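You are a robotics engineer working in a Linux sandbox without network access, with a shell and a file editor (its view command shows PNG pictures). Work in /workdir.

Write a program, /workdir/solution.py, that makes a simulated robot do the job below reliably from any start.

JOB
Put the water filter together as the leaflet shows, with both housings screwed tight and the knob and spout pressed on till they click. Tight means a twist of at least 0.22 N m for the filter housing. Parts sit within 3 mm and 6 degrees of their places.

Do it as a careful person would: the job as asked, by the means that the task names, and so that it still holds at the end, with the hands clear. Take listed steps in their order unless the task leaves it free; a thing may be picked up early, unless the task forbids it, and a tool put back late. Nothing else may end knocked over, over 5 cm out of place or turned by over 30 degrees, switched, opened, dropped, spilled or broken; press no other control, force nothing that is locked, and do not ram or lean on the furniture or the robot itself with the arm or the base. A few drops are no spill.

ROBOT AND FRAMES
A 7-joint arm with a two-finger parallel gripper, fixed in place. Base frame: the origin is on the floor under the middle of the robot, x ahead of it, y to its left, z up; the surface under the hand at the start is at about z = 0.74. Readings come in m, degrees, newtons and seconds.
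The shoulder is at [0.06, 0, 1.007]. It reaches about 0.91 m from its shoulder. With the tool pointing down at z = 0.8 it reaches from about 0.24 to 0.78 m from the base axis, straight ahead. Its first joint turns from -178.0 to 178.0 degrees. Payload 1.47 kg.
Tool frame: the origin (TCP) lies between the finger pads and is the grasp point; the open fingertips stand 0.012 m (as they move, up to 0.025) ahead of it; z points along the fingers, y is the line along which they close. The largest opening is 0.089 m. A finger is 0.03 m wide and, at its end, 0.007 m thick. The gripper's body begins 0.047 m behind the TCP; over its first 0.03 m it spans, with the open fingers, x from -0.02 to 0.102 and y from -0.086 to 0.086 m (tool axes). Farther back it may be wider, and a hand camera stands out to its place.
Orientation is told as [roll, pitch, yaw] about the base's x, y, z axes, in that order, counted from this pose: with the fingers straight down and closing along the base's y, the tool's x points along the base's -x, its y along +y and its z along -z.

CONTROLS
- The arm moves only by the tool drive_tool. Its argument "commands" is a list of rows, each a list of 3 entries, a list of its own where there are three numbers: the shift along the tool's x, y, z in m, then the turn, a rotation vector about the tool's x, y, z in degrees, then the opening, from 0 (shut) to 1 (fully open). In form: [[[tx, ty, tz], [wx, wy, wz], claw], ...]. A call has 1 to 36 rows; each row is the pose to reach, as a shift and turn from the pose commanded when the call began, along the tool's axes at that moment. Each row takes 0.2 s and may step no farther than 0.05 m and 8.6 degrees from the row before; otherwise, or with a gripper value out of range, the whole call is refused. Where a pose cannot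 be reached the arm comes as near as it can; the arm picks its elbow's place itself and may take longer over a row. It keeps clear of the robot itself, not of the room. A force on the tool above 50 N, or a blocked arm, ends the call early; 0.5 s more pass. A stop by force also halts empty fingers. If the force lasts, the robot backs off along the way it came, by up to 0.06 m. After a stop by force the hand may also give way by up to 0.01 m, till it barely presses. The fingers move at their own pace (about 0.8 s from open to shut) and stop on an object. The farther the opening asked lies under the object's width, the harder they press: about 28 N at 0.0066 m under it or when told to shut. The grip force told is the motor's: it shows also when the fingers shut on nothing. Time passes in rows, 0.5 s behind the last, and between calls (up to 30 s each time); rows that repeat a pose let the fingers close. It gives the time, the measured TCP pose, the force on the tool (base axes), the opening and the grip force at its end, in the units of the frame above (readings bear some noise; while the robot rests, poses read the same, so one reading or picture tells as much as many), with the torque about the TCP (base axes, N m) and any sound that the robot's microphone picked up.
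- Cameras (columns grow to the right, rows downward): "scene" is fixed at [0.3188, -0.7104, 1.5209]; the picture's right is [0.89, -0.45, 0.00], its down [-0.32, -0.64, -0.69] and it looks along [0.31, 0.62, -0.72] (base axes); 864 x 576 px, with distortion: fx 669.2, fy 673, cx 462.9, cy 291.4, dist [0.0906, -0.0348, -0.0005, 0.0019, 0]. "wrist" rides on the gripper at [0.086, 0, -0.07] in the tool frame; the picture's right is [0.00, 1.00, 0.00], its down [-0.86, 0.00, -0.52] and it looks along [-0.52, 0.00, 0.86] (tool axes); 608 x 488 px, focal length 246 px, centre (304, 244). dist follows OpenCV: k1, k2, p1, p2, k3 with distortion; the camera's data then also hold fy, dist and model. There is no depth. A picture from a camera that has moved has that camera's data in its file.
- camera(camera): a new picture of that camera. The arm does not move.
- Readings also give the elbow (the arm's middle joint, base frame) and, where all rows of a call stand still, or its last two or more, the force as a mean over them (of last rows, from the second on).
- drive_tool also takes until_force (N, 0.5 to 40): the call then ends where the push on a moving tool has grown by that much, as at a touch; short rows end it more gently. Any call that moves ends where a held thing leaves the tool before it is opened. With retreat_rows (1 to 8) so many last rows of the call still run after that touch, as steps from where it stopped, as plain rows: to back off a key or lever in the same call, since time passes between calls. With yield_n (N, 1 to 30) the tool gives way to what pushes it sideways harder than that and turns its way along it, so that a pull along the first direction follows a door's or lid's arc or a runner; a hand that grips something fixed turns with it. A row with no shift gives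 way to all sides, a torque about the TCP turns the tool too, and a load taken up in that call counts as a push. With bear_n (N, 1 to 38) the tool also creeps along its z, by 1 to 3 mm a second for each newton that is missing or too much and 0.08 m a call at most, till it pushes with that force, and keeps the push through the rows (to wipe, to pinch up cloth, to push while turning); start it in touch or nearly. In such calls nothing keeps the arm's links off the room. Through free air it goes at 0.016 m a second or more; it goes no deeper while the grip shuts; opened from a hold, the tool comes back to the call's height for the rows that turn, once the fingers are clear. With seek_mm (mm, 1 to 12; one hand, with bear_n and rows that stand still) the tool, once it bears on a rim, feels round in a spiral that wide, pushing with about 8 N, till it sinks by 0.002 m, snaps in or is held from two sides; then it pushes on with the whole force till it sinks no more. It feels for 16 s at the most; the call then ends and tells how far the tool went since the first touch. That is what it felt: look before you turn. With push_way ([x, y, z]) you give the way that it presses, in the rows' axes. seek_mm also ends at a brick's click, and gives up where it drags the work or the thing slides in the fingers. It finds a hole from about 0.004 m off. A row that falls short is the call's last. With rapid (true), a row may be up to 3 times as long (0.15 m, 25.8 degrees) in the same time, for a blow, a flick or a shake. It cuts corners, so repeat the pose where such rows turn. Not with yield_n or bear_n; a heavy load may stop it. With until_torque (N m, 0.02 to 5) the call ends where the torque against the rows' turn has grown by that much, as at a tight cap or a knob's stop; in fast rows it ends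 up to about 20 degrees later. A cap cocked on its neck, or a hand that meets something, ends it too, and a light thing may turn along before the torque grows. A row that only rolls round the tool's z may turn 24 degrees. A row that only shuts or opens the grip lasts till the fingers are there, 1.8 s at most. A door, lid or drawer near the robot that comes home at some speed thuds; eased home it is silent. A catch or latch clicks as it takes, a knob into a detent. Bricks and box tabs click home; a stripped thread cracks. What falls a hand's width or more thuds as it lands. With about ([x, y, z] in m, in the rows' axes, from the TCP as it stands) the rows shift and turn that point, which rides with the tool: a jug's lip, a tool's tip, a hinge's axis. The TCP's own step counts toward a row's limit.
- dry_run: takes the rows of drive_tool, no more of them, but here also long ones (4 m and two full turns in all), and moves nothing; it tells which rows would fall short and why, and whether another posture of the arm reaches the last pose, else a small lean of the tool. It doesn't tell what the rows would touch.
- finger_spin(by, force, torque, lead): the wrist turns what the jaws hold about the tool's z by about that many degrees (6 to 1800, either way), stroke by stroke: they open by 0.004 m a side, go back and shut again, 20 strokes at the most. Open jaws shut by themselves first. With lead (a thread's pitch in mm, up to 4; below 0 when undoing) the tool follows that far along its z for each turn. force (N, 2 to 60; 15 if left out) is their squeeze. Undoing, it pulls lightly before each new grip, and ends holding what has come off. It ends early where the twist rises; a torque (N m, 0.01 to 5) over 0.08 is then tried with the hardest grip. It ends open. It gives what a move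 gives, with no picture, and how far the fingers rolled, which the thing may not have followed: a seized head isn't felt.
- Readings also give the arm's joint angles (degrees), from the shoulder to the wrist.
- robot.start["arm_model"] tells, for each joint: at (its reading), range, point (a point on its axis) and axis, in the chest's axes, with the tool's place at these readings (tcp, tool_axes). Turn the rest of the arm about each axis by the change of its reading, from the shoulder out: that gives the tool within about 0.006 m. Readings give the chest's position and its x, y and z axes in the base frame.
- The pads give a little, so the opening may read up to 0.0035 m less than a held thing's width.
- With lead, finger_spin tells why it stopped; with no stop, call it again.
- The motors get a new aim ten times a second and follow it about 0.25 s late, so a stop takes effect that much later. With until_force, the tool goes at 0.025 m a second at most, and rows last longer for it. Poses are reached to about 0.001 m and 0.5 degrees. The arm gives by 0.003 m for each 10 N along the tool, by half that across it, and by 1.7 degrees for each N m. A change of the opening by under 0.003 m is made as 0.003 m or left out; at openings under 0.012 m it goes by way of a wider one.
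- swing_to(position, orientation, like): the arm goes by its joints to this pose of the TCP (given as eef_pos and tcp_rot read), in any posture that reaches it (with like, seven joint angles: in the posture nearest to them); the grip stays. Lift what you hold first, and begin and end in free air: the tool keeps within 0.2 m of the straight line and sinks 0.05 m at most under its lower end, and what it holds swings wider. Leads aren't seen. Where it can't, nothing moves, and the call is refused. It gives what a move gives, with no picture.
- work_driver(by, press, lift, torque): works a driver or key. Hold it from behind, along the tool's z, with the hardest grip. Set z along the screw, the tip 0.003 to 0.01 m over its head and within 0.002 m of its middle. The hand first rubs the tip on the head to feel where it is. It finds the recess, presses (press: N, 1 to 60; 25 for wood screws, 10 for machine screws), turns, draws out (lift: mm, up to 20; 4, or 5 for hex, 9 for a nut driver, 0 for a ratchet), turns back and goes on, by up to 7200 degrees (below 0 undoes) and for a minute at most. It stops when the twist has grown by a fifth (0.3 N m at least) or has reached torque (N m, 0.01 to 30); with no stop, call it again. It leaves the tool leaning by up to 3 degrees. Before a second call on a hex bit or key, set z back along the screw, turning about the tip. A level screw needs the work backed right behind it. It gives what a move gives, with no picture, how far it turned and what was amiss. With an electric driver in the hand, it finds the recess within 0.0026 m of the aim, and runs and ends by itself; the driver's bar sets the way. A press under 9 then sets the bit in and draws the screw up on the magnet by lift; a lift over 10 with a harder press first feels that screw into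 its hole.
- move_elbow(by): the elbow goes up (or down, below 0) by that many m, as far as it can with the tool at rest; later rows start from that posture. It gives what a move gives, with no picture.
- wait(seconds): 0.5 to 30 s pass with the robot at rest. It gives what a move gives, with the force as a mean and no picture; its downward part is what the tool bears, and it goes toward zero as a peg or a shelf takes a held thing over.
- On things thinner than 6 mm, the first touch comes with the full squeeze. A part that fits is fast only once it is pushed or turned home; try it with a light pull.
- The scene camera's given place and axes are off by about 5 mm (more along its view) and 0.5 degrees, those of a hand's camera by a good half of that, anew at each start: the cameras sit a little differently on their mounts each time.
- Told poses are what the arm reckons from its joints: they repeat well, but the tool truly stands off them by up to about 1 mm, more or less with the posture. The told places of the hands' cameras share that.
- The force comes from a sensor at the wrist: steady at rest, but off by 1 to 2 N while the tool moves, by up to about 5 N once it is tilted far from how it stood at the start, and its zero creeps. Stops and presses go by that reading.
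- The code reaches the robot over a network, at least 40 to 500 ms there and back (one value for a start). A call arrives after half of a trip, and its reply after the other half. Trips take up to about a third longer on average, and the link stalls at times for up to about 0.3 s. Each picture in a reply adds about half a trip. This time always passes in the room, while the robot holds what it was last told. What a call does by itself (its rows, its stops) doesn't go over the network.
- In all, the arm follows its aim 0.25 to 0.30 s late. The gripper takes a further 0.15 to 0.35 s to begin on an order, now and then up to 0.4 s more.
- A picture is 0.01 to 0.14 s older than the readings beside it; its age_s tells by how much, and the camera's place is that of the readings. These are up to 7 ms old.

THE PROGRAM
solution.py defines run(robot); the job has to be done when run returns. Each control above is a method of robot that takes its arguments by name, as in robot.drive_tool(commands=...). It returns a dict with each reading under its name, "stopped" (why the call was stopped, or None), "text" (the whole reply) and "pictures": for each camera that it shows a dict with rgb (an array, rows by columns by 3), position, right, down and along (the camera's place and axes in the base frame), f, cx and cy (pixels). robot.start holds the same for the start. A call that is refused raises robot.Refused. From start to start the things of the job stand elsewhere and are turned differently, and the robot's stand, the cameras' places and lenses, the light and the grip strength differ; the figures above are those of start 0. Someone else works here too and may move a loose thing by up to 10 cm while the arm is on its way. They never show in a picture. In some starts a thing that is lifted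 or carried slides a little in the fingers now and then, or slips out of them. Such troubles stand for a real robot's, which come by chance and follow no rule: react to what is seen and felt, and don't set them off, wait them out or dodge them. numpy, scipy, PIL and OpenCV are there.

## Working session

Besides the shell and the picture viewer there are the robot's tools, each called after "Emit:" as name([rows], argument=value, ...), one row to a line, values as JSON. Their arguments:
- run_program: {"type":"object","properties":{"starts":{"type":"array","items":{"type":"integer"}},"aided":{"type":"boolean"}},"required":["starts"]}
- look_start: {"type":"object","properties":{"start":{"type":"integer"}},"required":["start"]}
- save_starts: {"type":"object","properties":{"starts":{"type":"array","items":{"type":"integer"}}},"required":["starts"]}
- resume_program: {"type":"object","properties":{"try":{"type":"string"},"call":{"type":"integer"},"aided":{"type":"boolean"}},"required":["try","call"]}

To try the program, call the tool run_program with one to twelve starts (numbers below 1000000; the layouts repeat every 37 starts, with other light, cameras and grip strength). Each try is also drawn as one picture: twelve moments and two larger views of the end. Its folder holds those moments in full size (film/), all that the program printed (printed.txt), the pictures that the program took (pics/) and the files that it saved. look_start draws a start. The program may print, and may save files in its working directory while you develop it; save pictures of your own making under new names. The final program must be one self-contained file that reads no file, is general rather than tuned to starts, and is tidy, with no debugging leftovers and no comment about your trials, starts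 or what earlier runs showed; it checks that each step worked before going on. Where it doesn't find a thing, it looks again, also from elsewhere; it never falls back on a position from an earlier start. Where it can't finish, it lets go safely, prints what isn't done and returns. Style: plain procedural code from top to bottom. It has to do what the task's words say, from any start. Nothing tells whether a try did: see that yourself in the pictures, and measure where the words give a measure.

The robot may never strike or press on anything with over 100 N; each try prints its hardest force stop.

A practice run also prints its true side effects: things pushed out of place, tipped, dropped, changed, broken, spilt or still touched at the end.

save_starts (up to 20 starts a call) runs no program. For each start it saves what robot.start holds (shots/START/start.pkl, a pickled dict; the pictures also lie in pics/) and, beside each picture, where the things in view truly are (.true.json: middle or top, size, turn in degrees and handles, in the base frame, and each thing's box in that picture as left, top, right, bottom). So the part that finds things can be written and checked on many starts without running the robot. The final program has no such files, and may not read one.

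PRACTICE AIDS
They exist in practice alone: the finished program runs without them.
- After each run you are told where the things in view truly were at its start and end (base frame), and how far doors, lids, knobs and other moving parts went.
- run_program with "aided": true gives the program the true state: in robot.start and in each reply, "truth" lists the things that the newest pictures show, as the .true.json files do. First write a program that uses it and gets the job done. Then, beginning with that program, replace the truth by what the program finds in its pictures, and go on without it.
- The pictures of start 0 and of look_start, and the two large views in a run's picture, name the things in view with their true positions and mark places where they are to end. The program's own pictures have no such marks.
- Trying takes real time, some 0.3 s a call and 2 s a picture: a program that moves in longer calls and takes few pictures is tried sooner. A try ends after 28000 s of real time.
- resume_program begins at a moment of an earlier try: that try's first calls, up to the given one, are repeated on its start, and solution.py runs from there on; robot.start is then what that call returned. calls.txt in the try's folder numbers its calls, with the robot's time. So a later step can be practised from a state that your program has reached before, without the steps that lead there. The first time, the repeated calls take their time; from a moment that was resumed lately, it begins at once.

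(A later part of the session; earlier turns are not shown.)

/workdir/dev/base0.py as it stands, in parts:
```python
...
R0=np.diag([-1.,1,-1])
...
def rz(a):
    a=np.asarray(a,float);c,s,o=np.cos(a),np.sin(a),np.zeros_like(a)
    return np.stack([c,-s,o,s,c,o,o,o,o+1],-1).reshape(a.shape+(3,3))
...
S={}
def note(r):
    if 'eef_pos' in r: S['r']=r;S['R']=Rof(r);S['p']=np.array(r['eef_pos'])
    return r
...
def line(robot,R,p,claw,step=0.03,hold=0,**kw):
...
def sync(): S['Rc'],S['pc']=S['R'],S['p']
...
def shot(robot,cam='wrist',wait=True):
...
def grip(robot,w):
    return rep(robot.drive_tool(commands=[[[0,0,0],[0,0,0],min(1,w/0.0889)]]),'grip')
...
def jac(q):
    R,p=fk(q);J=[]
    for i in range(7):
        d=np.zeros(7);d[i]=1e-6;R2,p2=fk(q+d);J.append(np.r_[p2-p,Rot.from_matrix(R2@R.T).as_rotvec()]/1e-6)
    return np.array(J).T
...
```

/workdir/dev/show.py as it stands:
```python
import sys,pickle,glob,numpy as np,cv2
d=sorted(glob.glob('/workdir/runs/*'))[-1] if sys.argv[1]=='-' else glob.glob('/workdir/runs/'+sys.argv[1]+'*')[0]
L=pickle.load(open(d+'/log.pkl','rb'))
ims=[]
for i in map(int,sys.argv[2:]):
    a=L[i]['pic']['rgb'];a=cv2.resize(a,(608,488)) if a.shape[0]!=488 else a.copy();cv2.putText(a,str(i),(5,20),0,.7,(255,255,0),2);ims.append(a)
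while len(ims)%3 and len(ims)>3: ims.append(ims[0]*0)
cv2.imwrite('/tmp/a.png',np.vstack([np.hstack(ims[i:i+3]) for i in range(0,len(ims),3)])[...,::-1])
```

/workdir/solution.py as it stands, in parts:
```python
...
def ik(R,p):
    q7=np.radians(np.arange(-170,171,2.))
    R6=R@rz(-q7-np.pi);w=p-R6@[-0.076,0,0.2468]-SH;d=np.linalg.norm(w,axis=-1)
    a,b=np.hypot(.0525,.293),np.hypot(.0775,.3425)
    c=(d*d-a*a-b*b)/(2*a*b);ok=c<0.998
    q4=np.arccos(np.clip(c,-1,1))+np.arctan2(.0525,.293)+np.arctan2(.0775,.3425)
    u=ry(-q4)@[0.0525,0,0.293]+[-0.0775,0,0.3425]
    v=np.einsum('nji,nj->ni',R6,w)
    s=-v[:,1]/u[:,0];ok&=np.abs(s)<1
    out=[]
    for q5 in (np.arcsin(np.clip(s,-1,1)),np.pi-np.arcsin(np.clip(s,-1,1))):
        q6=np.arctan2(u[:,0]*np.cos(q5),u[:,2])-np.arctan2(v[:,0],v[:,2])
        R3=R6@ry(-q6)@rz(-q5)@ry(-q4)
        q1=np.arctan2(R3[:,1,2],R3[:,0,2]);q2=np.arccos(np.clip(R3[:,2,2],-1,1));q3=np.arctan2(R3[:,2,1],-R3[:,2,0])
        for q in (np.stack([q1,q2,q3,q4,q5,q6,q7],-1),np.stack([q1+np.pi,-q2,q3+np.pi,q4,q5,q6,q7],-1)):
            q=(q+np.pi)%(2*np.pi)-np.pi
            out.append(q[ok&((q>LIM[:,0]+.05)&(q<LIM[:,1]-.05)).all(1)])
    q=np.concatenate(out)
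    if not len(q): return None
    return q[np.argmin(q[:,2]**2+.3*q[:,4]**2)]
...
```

```bash
cd /workdir; cut -c1-200 runs/013_start0/printed.txt | head -32; python3 dev/show.py 013 0 1 2 5 6 7
```

```text
line [-0.7 28.1 -0.1] 35.6 [0.6551, -0.2078, 0.8651] [0.1, -49.7, 90.0] F [-0.3, -0.1, 0.2] M [-0.01, -0.04, 0.0] w 0.0248 0.0  out of reach, approached as far as the arm can=row 1 (row 1: the arm is 
line [-1.2 28.1 -1.3] 37.0 [0.5746, -0.2078, 0.9039] [0.3, -49.7, 89.9] F [-0.2, -0.1, -0.1] M [0.03, -0.03, 0.01] w 0.0248 0.1 
grip 40.1 [0.6321, -0.1663, 1.0182] [0.2, 0.1, -179.9] F [-0.2, -0.1, -0.1] M [0.01, -0.03, 0.0] w 0.0295 0.1 
   shot 0 [('spout', [0.636, -0.166, 0.832], -91.0, 0)]
line [ 0.   0.3 -0.2] 46.5 [0.632, -0.1657, 0.9178] [0.2, 0.1, -179.9] F [0.3, 0.1, 0.2] M [-0.02, 0.03, 0.01] w 0.0295 0.1 
grip 48.0 [0.632, -0.1657, 0.9179] [0.1, 0.1, -179.9] F [0.1, 0.2, 0.2] M [-0.01, 0.02, 0.01] w 0.0086 28.4 
   shot 1 [('spout', [0.636, -0.166, 0.832], -90.0, 0)]
line [-0.4  0.1 -0.1] 50.3 [0.632, -0.1704, 0.9179] [0.0, 0.2, -169.9] F [0.0, 0.0, 0.3] M [0.04, -0.04, 0.0] w 0.0086 28.4 
line [ 0.2 -0.1  0. ] 51.4 [0.6338, -0.175, 0.918] [0.0, 0.3, -160.3] F [-0.3, -0.3, 0.0] M [0.03, -0.02, 0.0] w 0.0086 28.0 
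line [-0.3 -0.4 -0.1] 52.4 [0.6352, -0.1794, 0.9179] [0.0, 0.3, -150.2] F [-0.2, 0.5, 0.1] M [-0.01, -0.04, 0.0] w 0.0086 27.6 
line [0.2 0.3 0. ] 53.5 [0.6383, -0.1824, 0.918] [0.1, 0.0, -139.9] F [0.1, 0.0, 0.0] M [0.08, -0.08, 0.0] w 0.0086 27.7 
line [0.  0.2 0. ] 54.6 [0.6413, -0.1857, 0.918] [0.1, 0.2, -130.0] F [-0.2, 0.0, 0.0] M [-0.03, -0.02, 0.0] w 0.0086 27.8 
line [ 0.1 -0.4 -0.1] 55.6 [0.6451, -0.1889, 0.9179] [0.1, 0.3, -119.9] F [-0.2, 0.4, 0.1] M [0.0, -0.01, 0.0] w 0.0086 28.1 
   shot 2 [('spout', [0.647, -0.185, 0.832], -30.0, 0)]
line [ 0.   0.4 -0.3] 58.1 [0.6413, -0.1855, 0.9177] [0.1, 0.1, -129.9] F [0.0, -0.2, 0.2] M [0.02, 0.0, 0.0] w 0.0086 28.1 
line [-0.2  0.1 -0.2] 59.2 [0.6379, -0.1826, 0.9178] [0.2, 0.1, -139.8] F [0.0, -0.2, 0.0] M [0.02, -0.01, 0.0] w 0.0086 27.7 
line [ 0.3 -0.1 -0.1] 60.3 [0.6358, -0.1791, 0.9179] [0.1, 0.1, -149.9] F [-0.4, 0.2, 0.2] M [-0.03, -0.03, 0.0] w 0.0086 28.0 
line [ 0.5 -0.1 -0.1] 61.3 [0.6341, -0.175, 0.9179] [0.1, 0.1, -159.9] F [0.0, 0.0, 0.2] M [-0.02, 0.02, 0.0] w 0.0086 27.7 
line [ 0.   0.1 -0.1] 62.4 [0.6324, -0.1704, 0.9179] [0.1, 0.1, -169.8] F [-0.2, -0.1, 0.0] M [0.05, -0.04, 0.0] w 0.0086 27.9 
line [ 0.1  0.1 -0.2] 63.5 [0.6321, -0.1659, 0.9178] [0.0, 0.1, -179.9] F [-0.1, -0.3, 0.1] M [0.06, -0.04, 0.0] w 0.0086 27.7 
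   shot 3 [('spout', [0.636, -0.166, 0.832], -90.0, 0)]
grip 66.2 [0.6321, -0.166, 0.9178] [0.0, 0.1, -179.8] F [0.0, -0.5, 0.1] M [0.07, 0.0, 0.0] w 0.0299 0.1 
line [-0.5 -0.2 -0.4] 67.7 [0.6315, -0.1662, 1.0176] [0.0, 0.1, -179.8] F [-0.1, -0.4, -0.2] M [0.06, -0.02, 0.0] w 0.0299 0.0 
   shot 4 [('spout', [0.636, -0.166, 0.832], -90.0, 0)]
1 [-0.4096 -0.7094 -0.5736] [-0.5135  0.6215  0.0745  1.6139  0.6977  0.9872  1.2217]
-1 [0.4096 0.7094 0.5736] [-0.5135  0.6215  0.0745  1.6139  0.6977  0.9872 -1.9199]
line [-0.1  0.   0.1] 72.9 [0.6455, -0.1875, 0.8738] [0.1, 35.0, -119.7] F [-0.1, -0.1, 0.1] M [0.01, -0.02, 0.01] w 0.0248 0.1 
   shot 5 [('spout', [0.637, -0.161, 0.832], -104.0, 0)]
line [-3. -7. 12.] 76.6 [0.654, -0.1747, 0.8529] [0.1, 34.9, -119.8] F [-0.7, 0.1, 2.1] M [0.04, 0.02, 0.01] w 0.0248 0.1 stopped in row 8: the force on the tool changed by as much a
grip 77.8 [0.6538, -0.1749, 0.8527] [0.0, 34.9, -119.9] F [-0.8, 0.3, 2.6] M [0.03, 0.03, 0.01] w 0.0119 0.1 
   shot 6 [('spout', [0.638, -0.161, 0.832], -107.0, 1)]
line [-3.8 -6.7 29.8] 80.5 [0.6532, -0.1744, 0.8527] [0.0, 34.9, -119.9] F [-0.2, 0.0, 1.0] M [0.04, 0.01, 0.02] w 0.0119 0.0 stopped in row 3: the force on the tool changed by as much a
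```

View /tmp/a.png

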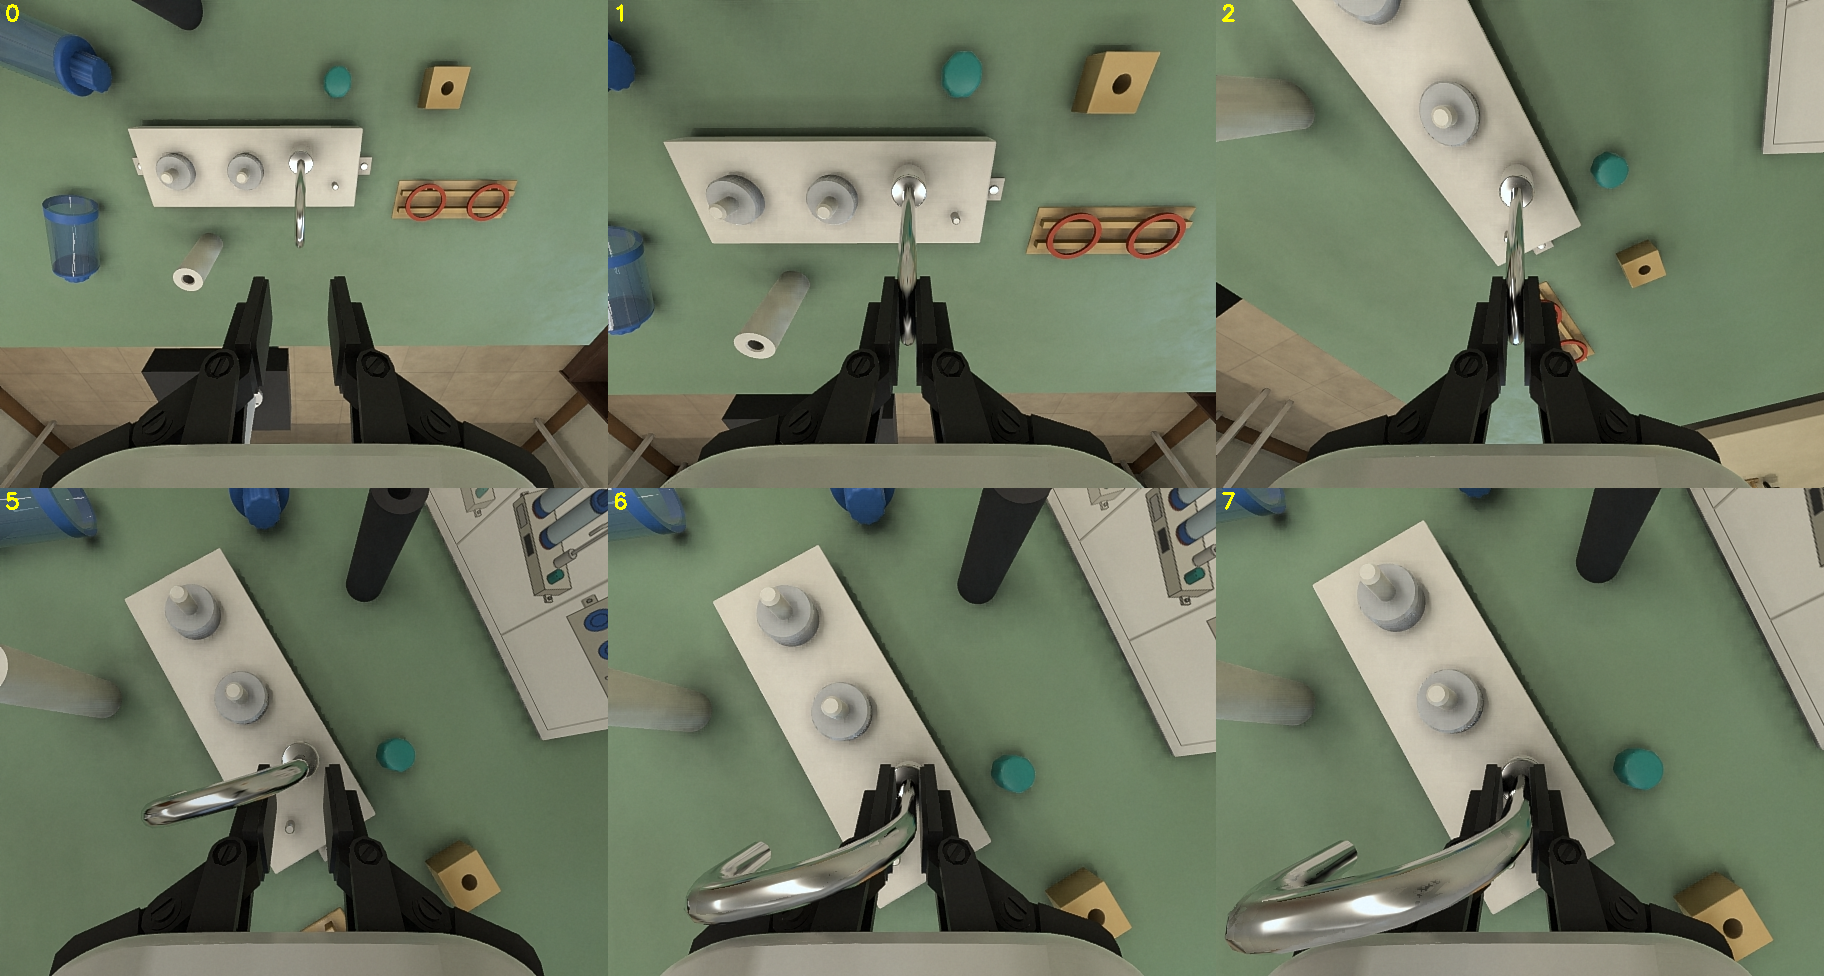

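```bash
cd /workdir; grep -n "" runs/013_start0/calls.txt | sed -n 24,62p | cut -c1-100 | tr '\n' ';'; cat > dev/ex4.py <<'E'
import warnings;warnings.simplefilter('ignore')
def press(robot,at,u,forces):
    for f in forces:
        r=S['r'];J=jac(np.radians(r['joint angles']));R=S['R']
        C=J@np.diag(1/np.array([1500,1500,1000,1000,1000,800,800]))@J.T
        C[:3,:3]+=R@np.diag([.15e-3,.15e-3,.3e-3])@R.T;C[3:,3:]+=np.eye(3)*0.02
        F=f*u;W=np.r_[F,np.cross(at-S['p'],F)]
        d=-C@(W-np.r_[r.get('mean force',r['force']),r['moment']])
        r=line(robot,Rot.from_rotvec(d[3:]).as_matrix()@S['Rc'],S['pc']+d[:3],S['claw'],step=0.003,hold=2)
        if r['stopped'] or 'heard' in r: break
def run(robot):
    note(robot.start);sync()
    S['watch']='spout';S['n']=60
    H=np.array([.658,-.166,.768])
    def top(yaw,z): return rz(np.radians(yaw))@R0, H+rz(np.radians(yaw))@[0.026,0,z-0.768]
    R,p=top(180,0.942)
    S['claw']=0
    line(robot,R,p+[0,0,0.01],0,hold=6)
    line(robot,R,p-[0,0,0.015],0,step=0.002,until_force=4);shot(robot)
    at=H+[-0.026,0,0.143];u=np.array([-0.026,0,0.15]);u/=np.linalg.norm(u)
    press(robot,at,u,[8,12,16,20,24,28,32,36,40,44,47]);shot(robot)
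    line(robot,R,p+[0,0,0.01],0);shot(robot)
    grip(robot,0.03)
    R,p=top(180,0.916)
    line(robot,R,p,.33,step=0.01,hold=2,until_force=5);grip(robot,0);shot(robot)
    for y in (182,184,186,188):
        r=line(robot,*top(y,0.916),0,hold=2)
        if abs(r['moment'][2])>0.1: break
    shot(robot)
    line(robot,*top(180,0.916),0,hold=2)
    line(robot,*top(180,0.922),0,step=0.001,hold=2,until_force=6);shot(robot)
    grip(robot,0.03);line(robot,R,p+[0,0,0.1],.33);shot(robot)
E
cat dev/base0.py dev/ex4.py > solution.py
```

```text
24:24 33.4 s wait;25:25 33.5 s camera;26:26 34.7 s wait;27:27 35.6 s drive_tool;28:28 37.0 s drive_tool;29:29 39.1 s swing_to;30:30 40.1 s drive_tool;31:31 41.3 s wait;32:32 41.4 s camera;33:33 46.5 s drive_tool;34:34 48.0 s drive_tool;35:35 49.1 s wait;36:36 49.2 s camera;37:37 50.3 s drive_tool;38:38 51.4 s drive_tool;39:39 52.4 s drive_tool;40:40 53.5 s drive_tool;41:41 54.6 s drive_tool;42:42 55.6 s drive_tool;43:43 56.7 s wait;44:44 56.8 s camera;45:45 58.1 s drive_tool;46:46 59.2 s drive_tool;47:47 60.3 s drive_tool;48:48 61.3 s drive_tool;49:49 62.4 s drive_tool;50:50 63.5 s drive_tool;51:51 64.6 s wait;52:52 64.7 s camera;53:53 66.2 s drive_tool;54:54 67.7 s drive_tool;55:55 68.8 s wait;56:56 69.0 s camera;57:57 71.6 s swing_to;58:58 72.9 s drive_tool;59:59 74.1 s wait;60:60 74.2 s camera;61:61 76.6 s drive_tool;62:62 77.8 s drive_tool;
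```

Emit:
resume_program(try="runs/013_start0", call=55, aided=true)

```text
start 0: the program ran to its end; ended at 108 s after 32 calls; force stops 0; side effects: none; picture: runs/014_start0/film.png
truly, at the start (base frame, m): sealing ring middle [0.59, -0.345, 0.754], turned -90.0 degrees; white filter cartridge middle [0.515, -0.017, 0.787], turned 167.0 degrees; sealing ring middle [0.59, -0.435, 0.754], turned -90.0 degrees; black filter cartridge middle [0.803, -0.045, 0.787], turned 32.0 degrees; filter housing middle [0.764, 0.11, 0.768], turned 89.0 degrees; filter housing middle [0.531, 0.176, 0.768], turned -22.0 degrees; spout middle [0.767, -0.08, 0.751], turned -67.0 degrees; tap knob middle [0.736, -0.208, 0.751], turned 24.0 degrees
truly, at the end (base frame, m): sealing ring middle [0.59, -0.345, 0.754], turned -90.0 degrees; white filter cartridge middle [0.515, -0.017, 0.787], turned 167.0 degrees; sealing ring middle [0.59, -0.435, 0.754], turned -90.0 degrees; black filter cartridge middle [0.803, -0.045, 0.787], turned 32.0 degrees; filter housing middle [0.764, 0.11, 0.768], turned 89.0 degrees; filter housing middle [0.531, 0.176, 0.768], turned -22.0 degrees; spout middle [0.637, -0.166, 0.831], turned -90.0 degrees; tap knob middle [0.736, -0.208, 0.751], turned 24.0 degrees; leaflet middle [0.989, -0.072, 0.873], turned -97.0 degrees
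.2 stopped in row 13: the force on the tool changed by as much 
   shot 0 [('spout', [0.637, -0.166, 0.832], -90.0, 0)]
line [ 0.6 -0.   4.4] 77.4 [0.6318, -0.1656, 0.9318] [-0.1, -0.2, 179.6] F [-1.1, -0.3, 6.2] M [0.03, 0.05, 0.0] w 0.0 21.7 
line [ 0.9 -0.4  8.3] 78.9 [0.6314, -0.1657, 0.9316] [-0.1, 0.0, 179.6] F [-1.8, -0.2, 10.0] M [0.03, 0.07, 0.0] w 0.0 22.0 
line [ 2.2 -0.7 12.3] 80.4 [0.6319, -0.1657, 0.9315] [-0.2, -0.2, 179.6] F [-2.9, 0.0, 15.7] M [-0.01, 0.06, 0.0] w 0.0 22.0 
line [ 2.4 -1.4 15. ] 81.7 [0.6316, -0.1661, 0.9314] [-0.1, -0.1, 179.6] F [-3.9, -0.1, 19.1] M [0.0, 0.1, 0.0] w 0.0 22.1 
line [ 3.3 -1.9 18. ] 83.1 [0.6319, -0.1664, 0.9312] [-0.3, -0.2, 180.0] F [-4.2, -0.2, 22.9] M [0.01, 0.05, 0.0] w 0.0 22.4 
line [ 3.7 -2.1 21.1] 84.6 [0.6316, -0.1664, 0.931] [-0.2, -0.1, 180.0] F [-5.1, -0.2, 26.4] M [0.0, 0.12, -0.01] w 0.0 22.4 
line [ 4.8 -1.6 24.2] 86.1 [0.6319, -0.1657, 0.9304] [0.0, -0.3, 179.9] F [-5.1, 0.3, 30.5] M [0.0, 0.18, 0.04] w 0.0 21.9  heard=snap
   shot 1 [('spout', [0.636, -0.166, 0.83], -90.0, 0)]
line [0.2 1.1 0.5] 88.5 [0.6322, -0.1649, 0.9525] [0.0, -0.1, 179.8] F [-0.1, -0.3, 0.3] M [0.03, -0.01, 0.0] w 0.0 22.8 
   shot 2 [('spout', [0.637, -0.166, 0.831], -90.0, 0)]
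grip 91.5 [0.632, -0.165, 0.9521] [0.0, -0.2, 179.8] F [0.0, -0.3, 0.0] M [0.04, -0.01, 0.0] w 0.0299 0.0 
line [ 0.3  0.3 -0.8] 94.0 [0.6323, -0.1657, 0.9152] [0.0, -0.2, 179.8] F [-0.3, -0.2, 0.4] M [0.02, -0.04, 0.0] w 0.0299 0.0 
grip 95.5 [0.6323, -0.166, 0.9152] [0.0, -0.2, -179.9] F [-0.1, -1.0, 0.5] M [-0.02, -0.04, 0.14] w 0.0086 27.2 
   shot 3 [('spout', [0.637, -0.166, 0.831], -90.0, 0)]
line [ 0.3  0.8 -0.8] 98.0 [0.6323, -0.1661, 0.9152] [0.0, -0.2, -179.1] F [0.2, -0.6, 0.6] M [0.02, -0.01, -0.39] w 0.0086 28.0 
   shot 4 [('spout', [0.637, -0.166, 0.831], -89.0, 0)]
line [ 0.4  0.  -0.8] 100.8 [0.6324, -0.166, 0.9152] [0.1, -0.3, -179.7] F [-1.4, -2.1, 0.5] M [-0.03, -0.04, 0.21] w 0.0086 28.5 
line [ 0.4  0.  -6.8] 102.4 [0.6324, -0.166, 0.9152] [0.1, -0.2, -179.7] F [-0.7, -0.5, 0.3] M [-0.02, -0.02, 0.03] w 0.0086 28.3 stopped in row 5: the force on the tool changed by as much a
   shot 5 [('spout', [0.637, -0.166, 0.831], -90.0, 0)]
grip 105.2 [0.6326, -0.1655, 0.9154] [0.1, -0.2, 179.7] F [-0.1, -0.1, 0.1] M [0.01, -0.02, 0.0] w 0.0299 0.1 
line [ 0.   0.3 -0.2] 106.9 [0.632, -0.1657, 1.0158] [0.1, -0.2, 179.7] F [-0.2, -0.1, 0.2] M [0.0, -0.04, 0.0] w 0.0299 0.0 
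   shot 6 [('spout', [0.637, -0.166, 0.831], -90.0, 0)]
```

```bash
cd /workdir; cut -c1-200 runs/014_start0/printed.txt | head -24
```

```text
line [-0.3  0.5  0.7] 71.3 [0.6317, -0.1655, 0.9527] [0.0, 0.1, 179.7] F [0.1, -0.2, 0.4] M [0.01, 0.01, 0.0] w 0.0 23.1 
line [0.6 0.1 5.2] 74.7 [0.6326, -0.1659, 0.9322] [0.0, 0.0, 179.7] F [-0.3, -0.1, 1.1] M [0.02, 0.0, 0.0] w 0.0 22.2 stopped in row 13: the force on the tool changed by as much 
   shot 0 [('spout', [0.637, -0.166, 0.832], -90.0, 0)]
line [ 0.6 -0.   4.4] 77.4 [0.6318, -0.1656, 0.9318] [-0.1, -0.2, 179.6] F [-1.1, -0.3, 6.2] M [0.03, 0.05, 0.0] w 0.0 21.7 
line [ 0.9 -0.4  8.3] 78.9 [0.6314, -0.1657, 0.9316] [-0.1, 0.0, 179.6] F [-1.8, -0.2, 10.0] M [0.03, 0.07, 0.0] w 0.0 22.0 
line [ 2.2 -0.7 12.3] 80.4 [0.6319, -0.1657, 0.9315] [-0.2, -0.2, 179.6] F [-2.9, 0.0, 15.7] M [-0.01, 0.06, 0.0] w 0.0 22.0 
line [ 2.4 -1.4 15. ] 81.7 [0.6316, -0.1661, 0.9314] [-0.1, -0.1, 179.6] F [-3.9, -0.1, 19.1] M [0.0, 0.1, 0.0] w 0.0 22.1 
line [ 3.3 -1.9 18. ] 83.1 [0.6319, -0.1664, 0.9312] [-0.3, -0.2, 180.0] F [-4.2, -0.2, 22.9] M [0.01, 0.05, 0.0] w 0.0 22.4 
line [ 3.7 -2.1 21.1] 84.6 [0.6316, -0.1664, 0.931] [-0.2, -0.1, 180.0] F [-5.1, -0.2, 26.4] M [0.0, 0.12, -0.01] w 0.0 22.4 
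line [ 4.8 -1.6 24.2] 86.1 [0.6319, -0.1657, 0.9304] [0.0, -0.3, 179.9] F [-5.1, 0.3, 30.5] M [0.0, 0.18, 0.04] w 0.0 21.9  heard=snap
   shot 1 [('spout', [0.636, -0.166, 0.83], -90.0, 0)]
line [0.2 1.1 0.5] 88.5 [0.6322, -0.1649, 0.9525] [0.0, -0.1, 179.8] F [-0.1, -0.3, 0.3] M [0.03, -0.01, 0.0] w 0.0 22.8 
   shot 2 [('spout', [0.637, -0.166, 0.831], -90.0, 0)]
grip 91.5 [0.632, -0.165, 0.9521] [0.0, -0.2, 179.8] F [0.0, -0.3, 0.0] M [0.04, -0.01, 0.0] w 0.0299 0.0 
line [ 0.3  0.3 -0.8] 94.0 [0.6323, -0.1657, 0.9152] [0.0, -0.2, 179.8] F [-0.3, -0.2, 0.4] M [0.02, -0.04, 0.0] w 0.0299 0.0 
grip 95.5 [0.6323, -0.166, 0.9152] [0.0, -0.2, -179.9] F [-0.1, -1.0, 0.5] M [-0.02, -0.04, 0.14] w 0.0086 27.2 
   shot 3 [('spout', [0.637, -0.166, 0.831], -90.0, 0)]
line [ 0.3  0.8 -0.8] 98.0 [0.6323, -0.1661, 0.9152] [0.0, -0.2, -179.1] F [0.2, -0.6, 0.6] M [0.02, -0.01, -0.39] w 0.0086 28.0 
   shot 4 [('spout', [0.637, -0.166, 0.831], -89.0, 0)]
line [ 0.4  0.  -0.8] 100.8 [0.6324, -0.166, 0.9152] [0.1, -0.3, -179.7] F [-1.4, -2.1, 0.5] M [-0.03, -0.04, 0.21] w 0.0086 28.5 
line [ 0.4  0.  -6.8] 102.4 [0.6324, -0.166, 0.9152] [0.1, -0.2, -179.7] F [-0.7, -0.5, 0.3] M [-0.02, -0.02, 0.03] w 0.0086 28.3 stopped in row 5: the force on the tool changed by as much a
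   shot 5 [('spout', [0.637, -0.166, 0.831], -90.0, 0)]
grip 105.2 [0.6326, -0.1655, 0.9154] [0.1, -0.2, 179.7] F [-0.1, -0.1, 0.1] M [0.01, -0.02, 0.0] w 0.0299 0.1 
line [ 0.   0.3 -0.2] 106.9 [0.632, -0.1657, 1.0158] [0.1, -0.2, 179.7] F [-0.2, -0.1, 0.2] M [0.0, -0.04, 0.0] w 0.0299 0.0 
```

```bash
cd /workdir; python3 - <<'E'
import pickle,numpy as np
from scipy.spatial.transform import Rotation as Rot
np.set_printoptions(precision=4,suppress=True,linewidth=200)
for s in range(0,37,3):
    d=pickle.load(open(f'shots/{s}/start.pkl','rb'));w=d['pictures']['wrist']
    R=Rot.from_euler('xyz',d['tcp_rot'],degrees=True).as_matrix()@np.diag([-1.,1,-1])
    print(s,d['chest position'],d['eef_pos'],d['tcp_rot'],R.T@(w['position']-d['eef_pos']),R.T@w['along'],w['f'],w['cx'],w['cy'],w['rgb'].shape,[k for k in w if k not in('rgb','position','right','down','along','f','cx','cy')])
print(d['arm_model'], d['joint angles'],d['chest axes'])
print(w['right'],w['position'])
E
```

```text
0 [-0.0001, 0.0001, 1.0068] [0.3939, 0.2433, 1.0798] [0.0, 0.0, 0.0] [ 0.0855 -0.0003 -0.0702] [-0.5174 -0.0008  0.8557] 246.3 304.0 244.0 (488, 608, 3) ['age_s']
3 [0.0001, -0.0001, 1.0071] [0.4049, -0.3483, 1.0413] [0.0, 0.1, 0.2] [ 0.0872  0.0008 -0.0695] [-0.5169  0.0001  0.856 ] 246.3 304.0 244.0 (488, 608, 3) ['age_s']
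6 [0.0001, 0.0001, 1.007] [0.411, 0.1188, 1.0596] [0.1, 0.1, 0.1] [ 0.087   0.0005 -0.0699] [-0.5175  0.0005  0.8557] 246.3 304.0 244.0 (488, 608, 3) ['age_s']
9 [-0.0001, 0.0, 1.007] [0.4226, -0.1888, 1.021] [0.0, 0.0, -0.1] [ 0.0867  0.0007 -0.0702] [-0.5171 -0.0012  0.8559] 246.3 304.0 244.0 (488, 608, 3) ['age_s']
12 [-0.0001, -0.0, 1.007] [0.3439, -0.3097, 1.1043] [0.1, 0.1, 0.0] [ 0.0857  0.0007 -0.0698] [-0.5175 -0.0003  0.8557] 246.3 304.0 244.0 (488, 608, 3) ['age_s']
15 [0.0002, -0.0001, 1.007] [0.4327, -0.2622, 1.0358] [0.0, 0.1, 0.2] [ 0.086   0.0009 -0.07  ] [-0.5176 -0.0006  0.8556] 246.3 304.0 244.0 (488, 608, 3) ['age_s']
18 [-0.0001, -0.0001, 1.0072] [0.4416, -0.0789, 1.0633] [-0.1, -0.1, 0.1] [ 0.087  -0.0002 -0.0702] [-0.5174  0.0005  0.8558] 246.3 304.0 244.0 (488, 608, 3) ['age_s']
21 [0.0, 0.0001, 1.007] [0.3665, -0.1712, 1.1052] [-0.1, 0.0, 0.1] [ 0.0854 -0.0007 -0.0703] [-0.5185 -0.0002  0.8551] 246.3 304.0 244.0 (488, 608, 3) ['age_s']
24 [-0.0, -0.0, 1.007] [0.402, -0.2295, 1.0325] [0.0, 0.0, 0.1] [ 0.087  -0.0008 -0.0703] [-0.5176 -0.0006  0.8557] 246.3 304.0 244.0 (488, 608, 3) ['age_s']
27 [-0.0, -0.0, 1.007] [0.4634, -0.1515, 1.081] [0.0, 0.0, 0.1] [ 0.0858  0.0003 -0.0701] [-0.5167 -0.0012  0.8561] 246.3 304.0 244.0 (488, 608, 3) ['age_s']
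30 [-0.0001, -0.0001, 1.007] [0.4729, -0.1383, 1.0498] [0.0, 0.0, 0.1] [ 0.0865  0.001  -0.0701] [-0.5161 -0.0002  0.8565] 246.3 304.0 244.0 (488, 608, 3) ['age_s']
33 [-0.0001, -0.0002, 1.0069] [0.3991, -0.198, 1.1106] [0.0, 0.1, -0.1] [ 0.0865  0.0009 -0.07  ] [-0.5164 -0.0003  0.8564] 246.3 304.0 244.0 (488, 608, 3) ['age_s']
36 [-0.0, 0.0001, 1.007] [0.411, 0.0919, 1.0674] [-0.1, 0.1, 0.0] [ 0.0871 -0.0001 -0.07  ] [-0.5186  0.0008  0.8551] 246.3 304.0 244.0 (488, 608, 3) ['age_s']
{'at': [86.26, -42.78, -49.57, 120.42, -31.14, 90.59, -134.72], 'range': [[-175.0, 175.0], [-116.0, 118.0], [-175.0, 175.0], [-3.0, 181.0], [-175.0, 175.0], [-95.0, 178.0], [-175.0, 175.0]], 'point': [[0.06, 0.0, 0.0], [0.06, 0.0, 0.0], [0.047, -0.1986, 0.215], [0.0885, -0.1763, 0.2382], [0.3578, 0.0383, 0.3074], [0.3578, 0.0383, 0.3074], [0.4112, 0.0921, 0.2102]], 'axis': [[0.0, 0.0, 1.0], [-0.9979, 0.0652, 0.0], [-0.0443, -0.6778, 0.7339], [-0.6108, 0.5997, 0.517], [0.7042, 0.71, 0.0083], [-0.71, 0.7042, -0.0002], [-0.0013, -0.0015, -1.0]], 'slides': [False, False, False, False, False, False, False], 'tcp': [0.411, 0.0919, 0.0604], 'tool_axes': [[-1.0, 0.0008, 0.0013], [0.0008, 1.0, -0.0015], [-0.0013, -0.0015, -1.0]]} [86.3, -42.8, -49.6, 120.4, -31.1, 90.6, -134.7] [[1.0, 0.0004, 0.0], [-0.0004, 1.0, 0.0], [0.0, 0.0, 1.0]]
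[ 0.0006  1.     -0.0005] [0.324  0.0919 1.1376]
```

```bash
cd /workdir; python3 dev/show.py 005 1 11 15 19 23 24
```

```text
(no output)
```

View /tmp/a.png

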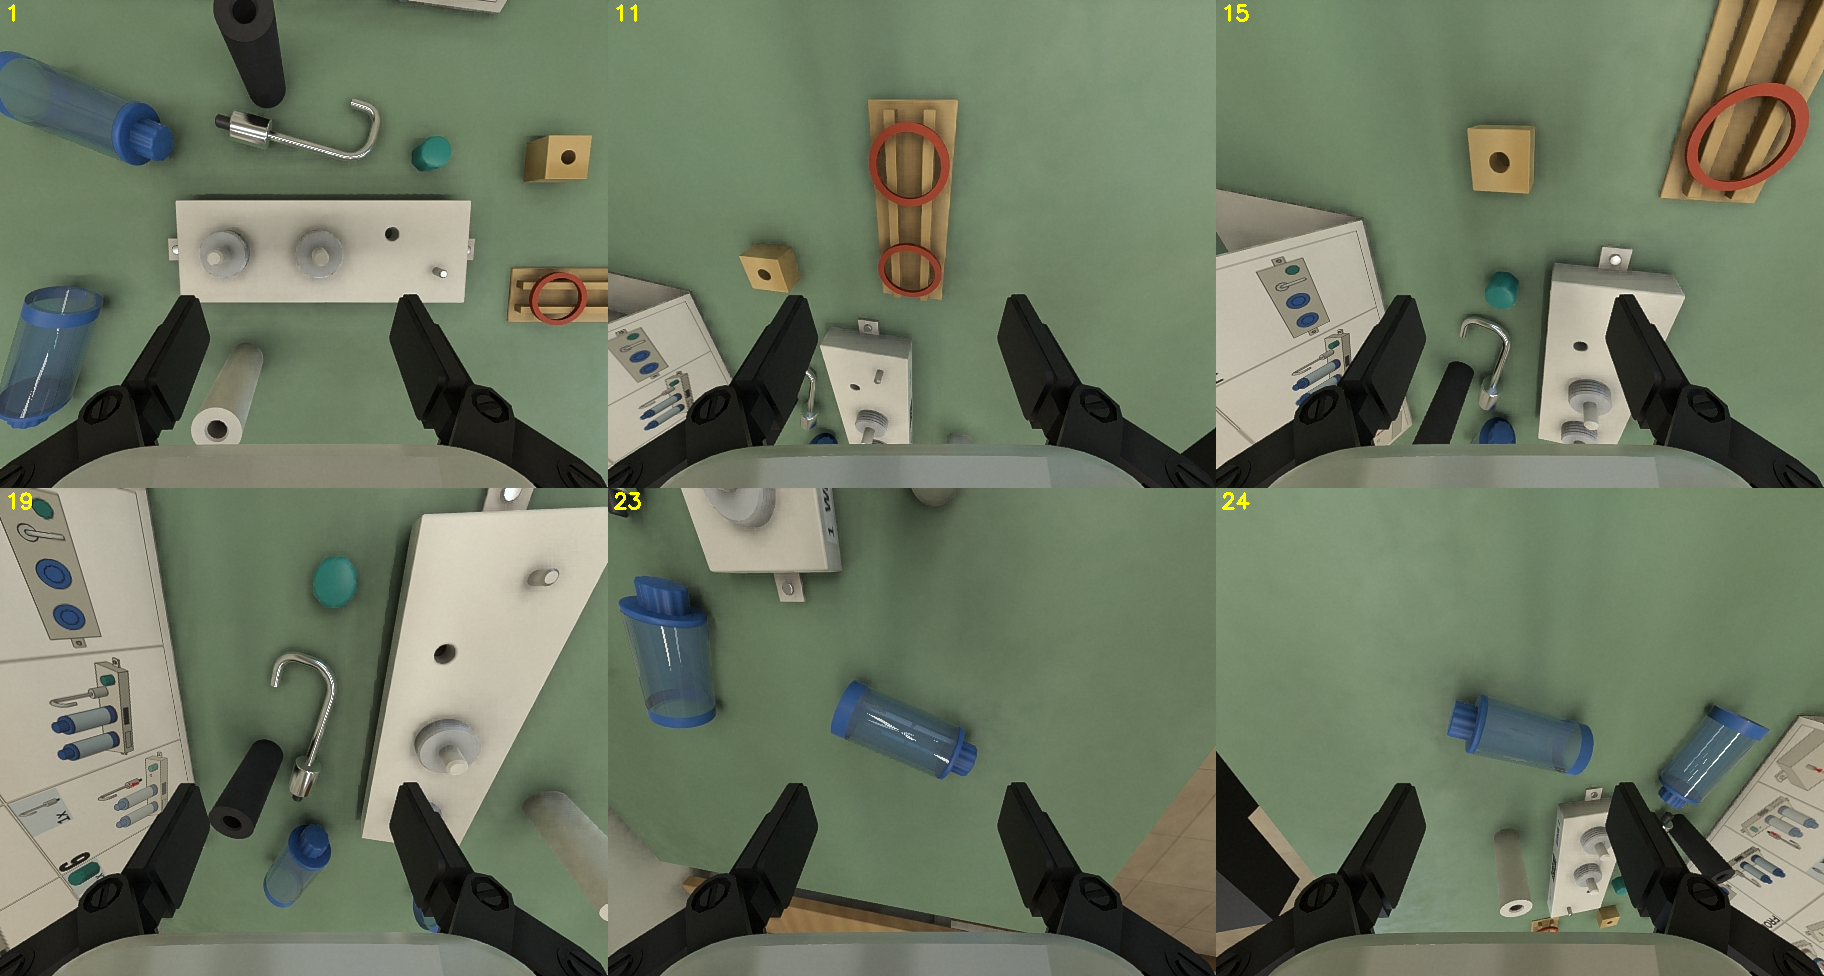

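```bash
mkdir -p /workdir/dev/src; cd /workdir/dev/src; cat > a_geometry.py <<'E'
"""Assembles the water filter: rings, cartridges, housings, knob and spout, in the leaflet's order.

Every thing is found with the wrist camera, every move is checked against a model of the table,
and every step is confirmed by a picture, a force or a sound before the next one begins.
Lengths are in metres and poses are 4 x 4 matrices in the base frame, unless said otherwise.
"""
import warnings

import cv2
import numpy as np
from scipy.ndimage import map_coordinates
from scipy.spatial.transform import Rotation

warnings.filterwarnings("ignore", message="Gimbal lock")
inv, norm = np.linalg.inv, np.linalg.norm
X, Y, Z = 0, 1, 2
MM = 0.001
UP = np.array([0.0, 0.0, 1.0])
RANDOM = np.random.default_rng(0)


# ---------------------------------------------------------------- poses

def rotation(axis, angle):
    """Rotation matrices about a coordinate axis; the angles are in radians."""
    angle = np.asarray(angle, float)
    i, j = (axis + 1) % 3, (axis + 2) % 3
    matrix = np.zeros(angle.shape + (3, 3))
    matrix[..., axis, axis] = 1
    matrix[..., i, i] = matrix[..., j, j] = np.cos(angle)
    matrix[..., j, i] = np.sin(angle)
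    matrix[..., i, j] = -matrix[..., j, i]
    return matrix


def frame(axes=np.eye(3), place=(0, 0, 0)):
    axes, place = np.asarray(axes, float), np.asarray(place, float)
    pose = np.zeros(np.broadcast_shapes(axes.shape[:-2], place.shape[:-1]) + (4, 4))
    pose[..., :3, :3], pose[..., :3, 3], pose[..., 3, 3] = axes, place, 1
    return pose


def shift(x=0.0, y=0.0, z=0.0):
    return frame(place=np.stack(np.broadcast_arrays(x, y, z), -1))


def turn(axis, degrees):
    return frame(rotation(axis, np.radians(degrees)))


def nudge(step, pivot):
    """The motion that shifts by step[:3] and turns by the rotation vector step[3:] about pivot."""
    step = np.asarray(step, float)
    axes = Rotation.from_rotvec(step[..., 3:]).as_matrix()
    return frame(axes, pivot + step[..., :3] - axes @ pivot)


def difference(pose, other, pivot):
    """The step for which nudge(step, pivot) takes other to pose."""
    motion = pose @ inv(other)
    return np.r_[carry(motion, pivot) - pivot, Rotation.from_matrix(motion[:3, :3]).as_rotvec()]


def carry(pose, points):
    """Points, given in the frame of a pose or of each of many poses, in the outer frame."""
    moved = np.asarray(points, float) @ np.swapaxes(pose[..., :3, :3], -1, -2)
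    return moved + (pose[..., :3, 3] if np.ndim(points) == 1 else pose[..., None, :3, 3])


def unit(vector):
    return vector / (norm(vector, axis=-1, keepdims=True) + 1e-12)


def angle_between(a, b):
    return np.degrees(np.arccos(np.clip(np.sum(unit(a) * unit(b), -1), -1, 1)))


def heading(vector):
    return np.degrees(np.arctan2(vector[..., 1], vector[..., 0]))


def wrap(degrees):
    return (degrees + 180) % 360 - 180


def along(direction, place=(0, 0, 0)):
    """A pose whose z lies along direction and whose x is level."""
    z = unit(np.asarray(direction, float))
    x = unit(np.cross(UP, z)) if abs(z[2]) < 0.9999 else np.array([1.0, 0, 0])
    return frame(np.c_[x, np.cross(z, x), z], place)


# ---------------------------------------------------------------- the arm

SHOULDER = np.array([0.06, 0.0, 1.007])
UPPER_ARM = np.array([0.0525, 0.0, 0.293])
FOREARM = np.array([-0.0775, 0.0, 0.3425])
WRIST_TO_TOOL = np.array([-0.076, 0.0, 0.2468])
JOINT_RANGE = np.radians([[-175, 175], [-116, 118], [-175, 175], [-3, 181], [-175, 175], [-95, 178], [-175, 175]])
STRETCH = 0.647
JOINT_STIFFNESS = np.array([1500, 1500, 1000, 1000, 1000, 800, 800.0])
TOOL_DOWN = np.diag([-1.0, 1.0, -1.0])


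def arm_chain(joints):
    """The elbow, the wrist and the tool pose for joint angles in radians."""
    q = np.moveaxis(joints, -1, 0)
    axes = rotation(Z, q[0]) @ rotation(Y, q[1]) @ rotation(Z, q[2])
    elbow = SHOULDER + axes @ UPPER_ARM
    axes = axes @ rotation(Y, q[3])
    wrist = elbow + axes @ FOREARM
    axes = axes @ rotation(Z, q[4]) @ rotation(Y, q[5])
    return elbow, wrist, frame(axes @ rotation(Z, q[6] + np.pi), wrist + axes @ WRIST_TO_TOOL)


def spare_reach(tool):
    """How much farther the arm could stretch with the tool at these poses."""
    out = tool[..., :3, 3] - WRIST_TO_TOOL[2] * tool[..., :3, 2] - SHOULDER
    lengthwise = np.sum(out * tool[..., :3, 2], -1)
    across = np.sqrt(np.maximum(np.sum(out * out, -1) - lengthwise ** 2, 0))
    return STRETCH - np.hypot(lengthwise, across + WRIST_TO_TOOL[0])


def postures(tool):
    """All joint angles that reach a tool pose, for every second degree of the last joint."""
    q7 = np.radians(np.arange(-168, 169, 2.0))
    hand = tool[:3, :3] @ rotation(Z, -q7 - np.pi)
    wrist = tool[:3, 3] - hand @ WRIST_TO_TOOL - SHOULDER
    reach, a, b = norm(wrist, axis=-1), norm(UPPER_ARM), norm(FOREARM)
    q4 = np.arccos(np.clip((reach ** 2 - a * a - b * b) / (2 * a * b), -1, 1))
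    q4 += np.arctan2(UPPER_ARM[0], UPPER_ARM[2]) - np.arctan2(FOREARM[0], FOREARM[2])
    in_forearm = rotation(Y, -q4) @ UPPER_ARM + FOREARM
    in_hand = np.einsum("nji,nj->ni", hand, wrist)
    sine = -in_hand[:, 1] / in_forearm[:, 0]
    possible = (reach < STRETCH) & (np.abs(sine) < 1)
    first = np.arcsin(np.clip(sine, -1, 1))
    found = []
    for q5 in (first, np.pi - first):
        q6 = np.arctan2(in_forearm[:, 0] * np.cos(q5), in_forearm[:, 2]) - np.arctan2(in_hand[:, 0], in_hand[:, 2])
        upper = hand @ rotation(Y, -q6) @ rotation(Z, -q5) @ rotation(Y, -q4)
        q1, q3 = np.arctan2(upper[:, 1, 2], upper[:, 0, 2]), np.arctan2(upper[:, 2, 1], -upper[:, 2, 0])
        q2 = np.arccos(np.clip(upper[:, 2, 2], -1, 1))
        for shoulder in ((q1, q2, q3), (q1 + np.pi, -q2, q3 + np.pi)):
            q = (np.stack(shoulder + (q4, q5, q6, q7), -1) + np.pi) % (2 * np.pi) - np.pi
            inside = ((q > JOINT_RANGE[:, 0] + 0.1) & (q < JOINT_RANGE[:, 1] - 0.1)).all(1)
            found.append(q[possible & inside & (np.abs(q[:, 2]) < 1.6)])
    return np.concatenate(found)


def compliance(joints):
    """How far the tool gives way (shift, turn) under a force and a torque at the TCP."""
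    tool = arm_chain(joints)[2]
    moved = arm_chain(joints + 1e-6 * np.eye(7))[2]
    jacobian = np.array([difference(pose, tool, tool[:3, 3]) for pose in moved]).T / 1e-6
    give = jacobian @ np.diag(1 / JOINT_STIFFNESS) @ jacobian.T
    give[:3, :3] += tool[:3, :3] @ np.diag([0.15 * MM, 0.15 * MM, 0.3 * MM]) @ tool[:3, :3].T
    give[3:, 3:] += 0.02 * np.eye(3)
    return give


E
cd /workdir; cat > dev/ex5.py <<'E'
import pickle
def run(robot):
    L=[]
    for az in (-48,-16,16,48) if robot.start['eef_pos'][1]<0 else (48,16,-16,-48):
        cam=shift(*SHOULDER[:2],1.25)@turn(Z,az)@shift(0.46)
        T=cam@turn(Y,-31.16)@turn(Z,180)@frame(TOOL_DOWN)@shift(-0.086,0,0.07)
        q=postures(T);q=q[np.argmin(q[:,2]**2+.3*q[:,4]**2)]
        robot.swing_to(position=T[:3,3].tolist(),orientation=Rotation.from_matrix(T[:3,:3]@TOOL_DOWN).as_euler('xyz',degrees=True).tolist(),like=np.degrees(q).tolist())
        r=robot.wait(seconds=0.5);c=robot.camera(camera='wrist')
        L.append(dict(pic=c['pictures']['wrist'],cam='wrist',truth=c['truth'],r={k:v for k,v in r.items() if k!='pictures'}))
    pickle.dump(L,open('log.pkl','wb'))
E
cat dev/src/a_geometry.py dev/ex5.py > solution.py
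```

```text
(no output)
```

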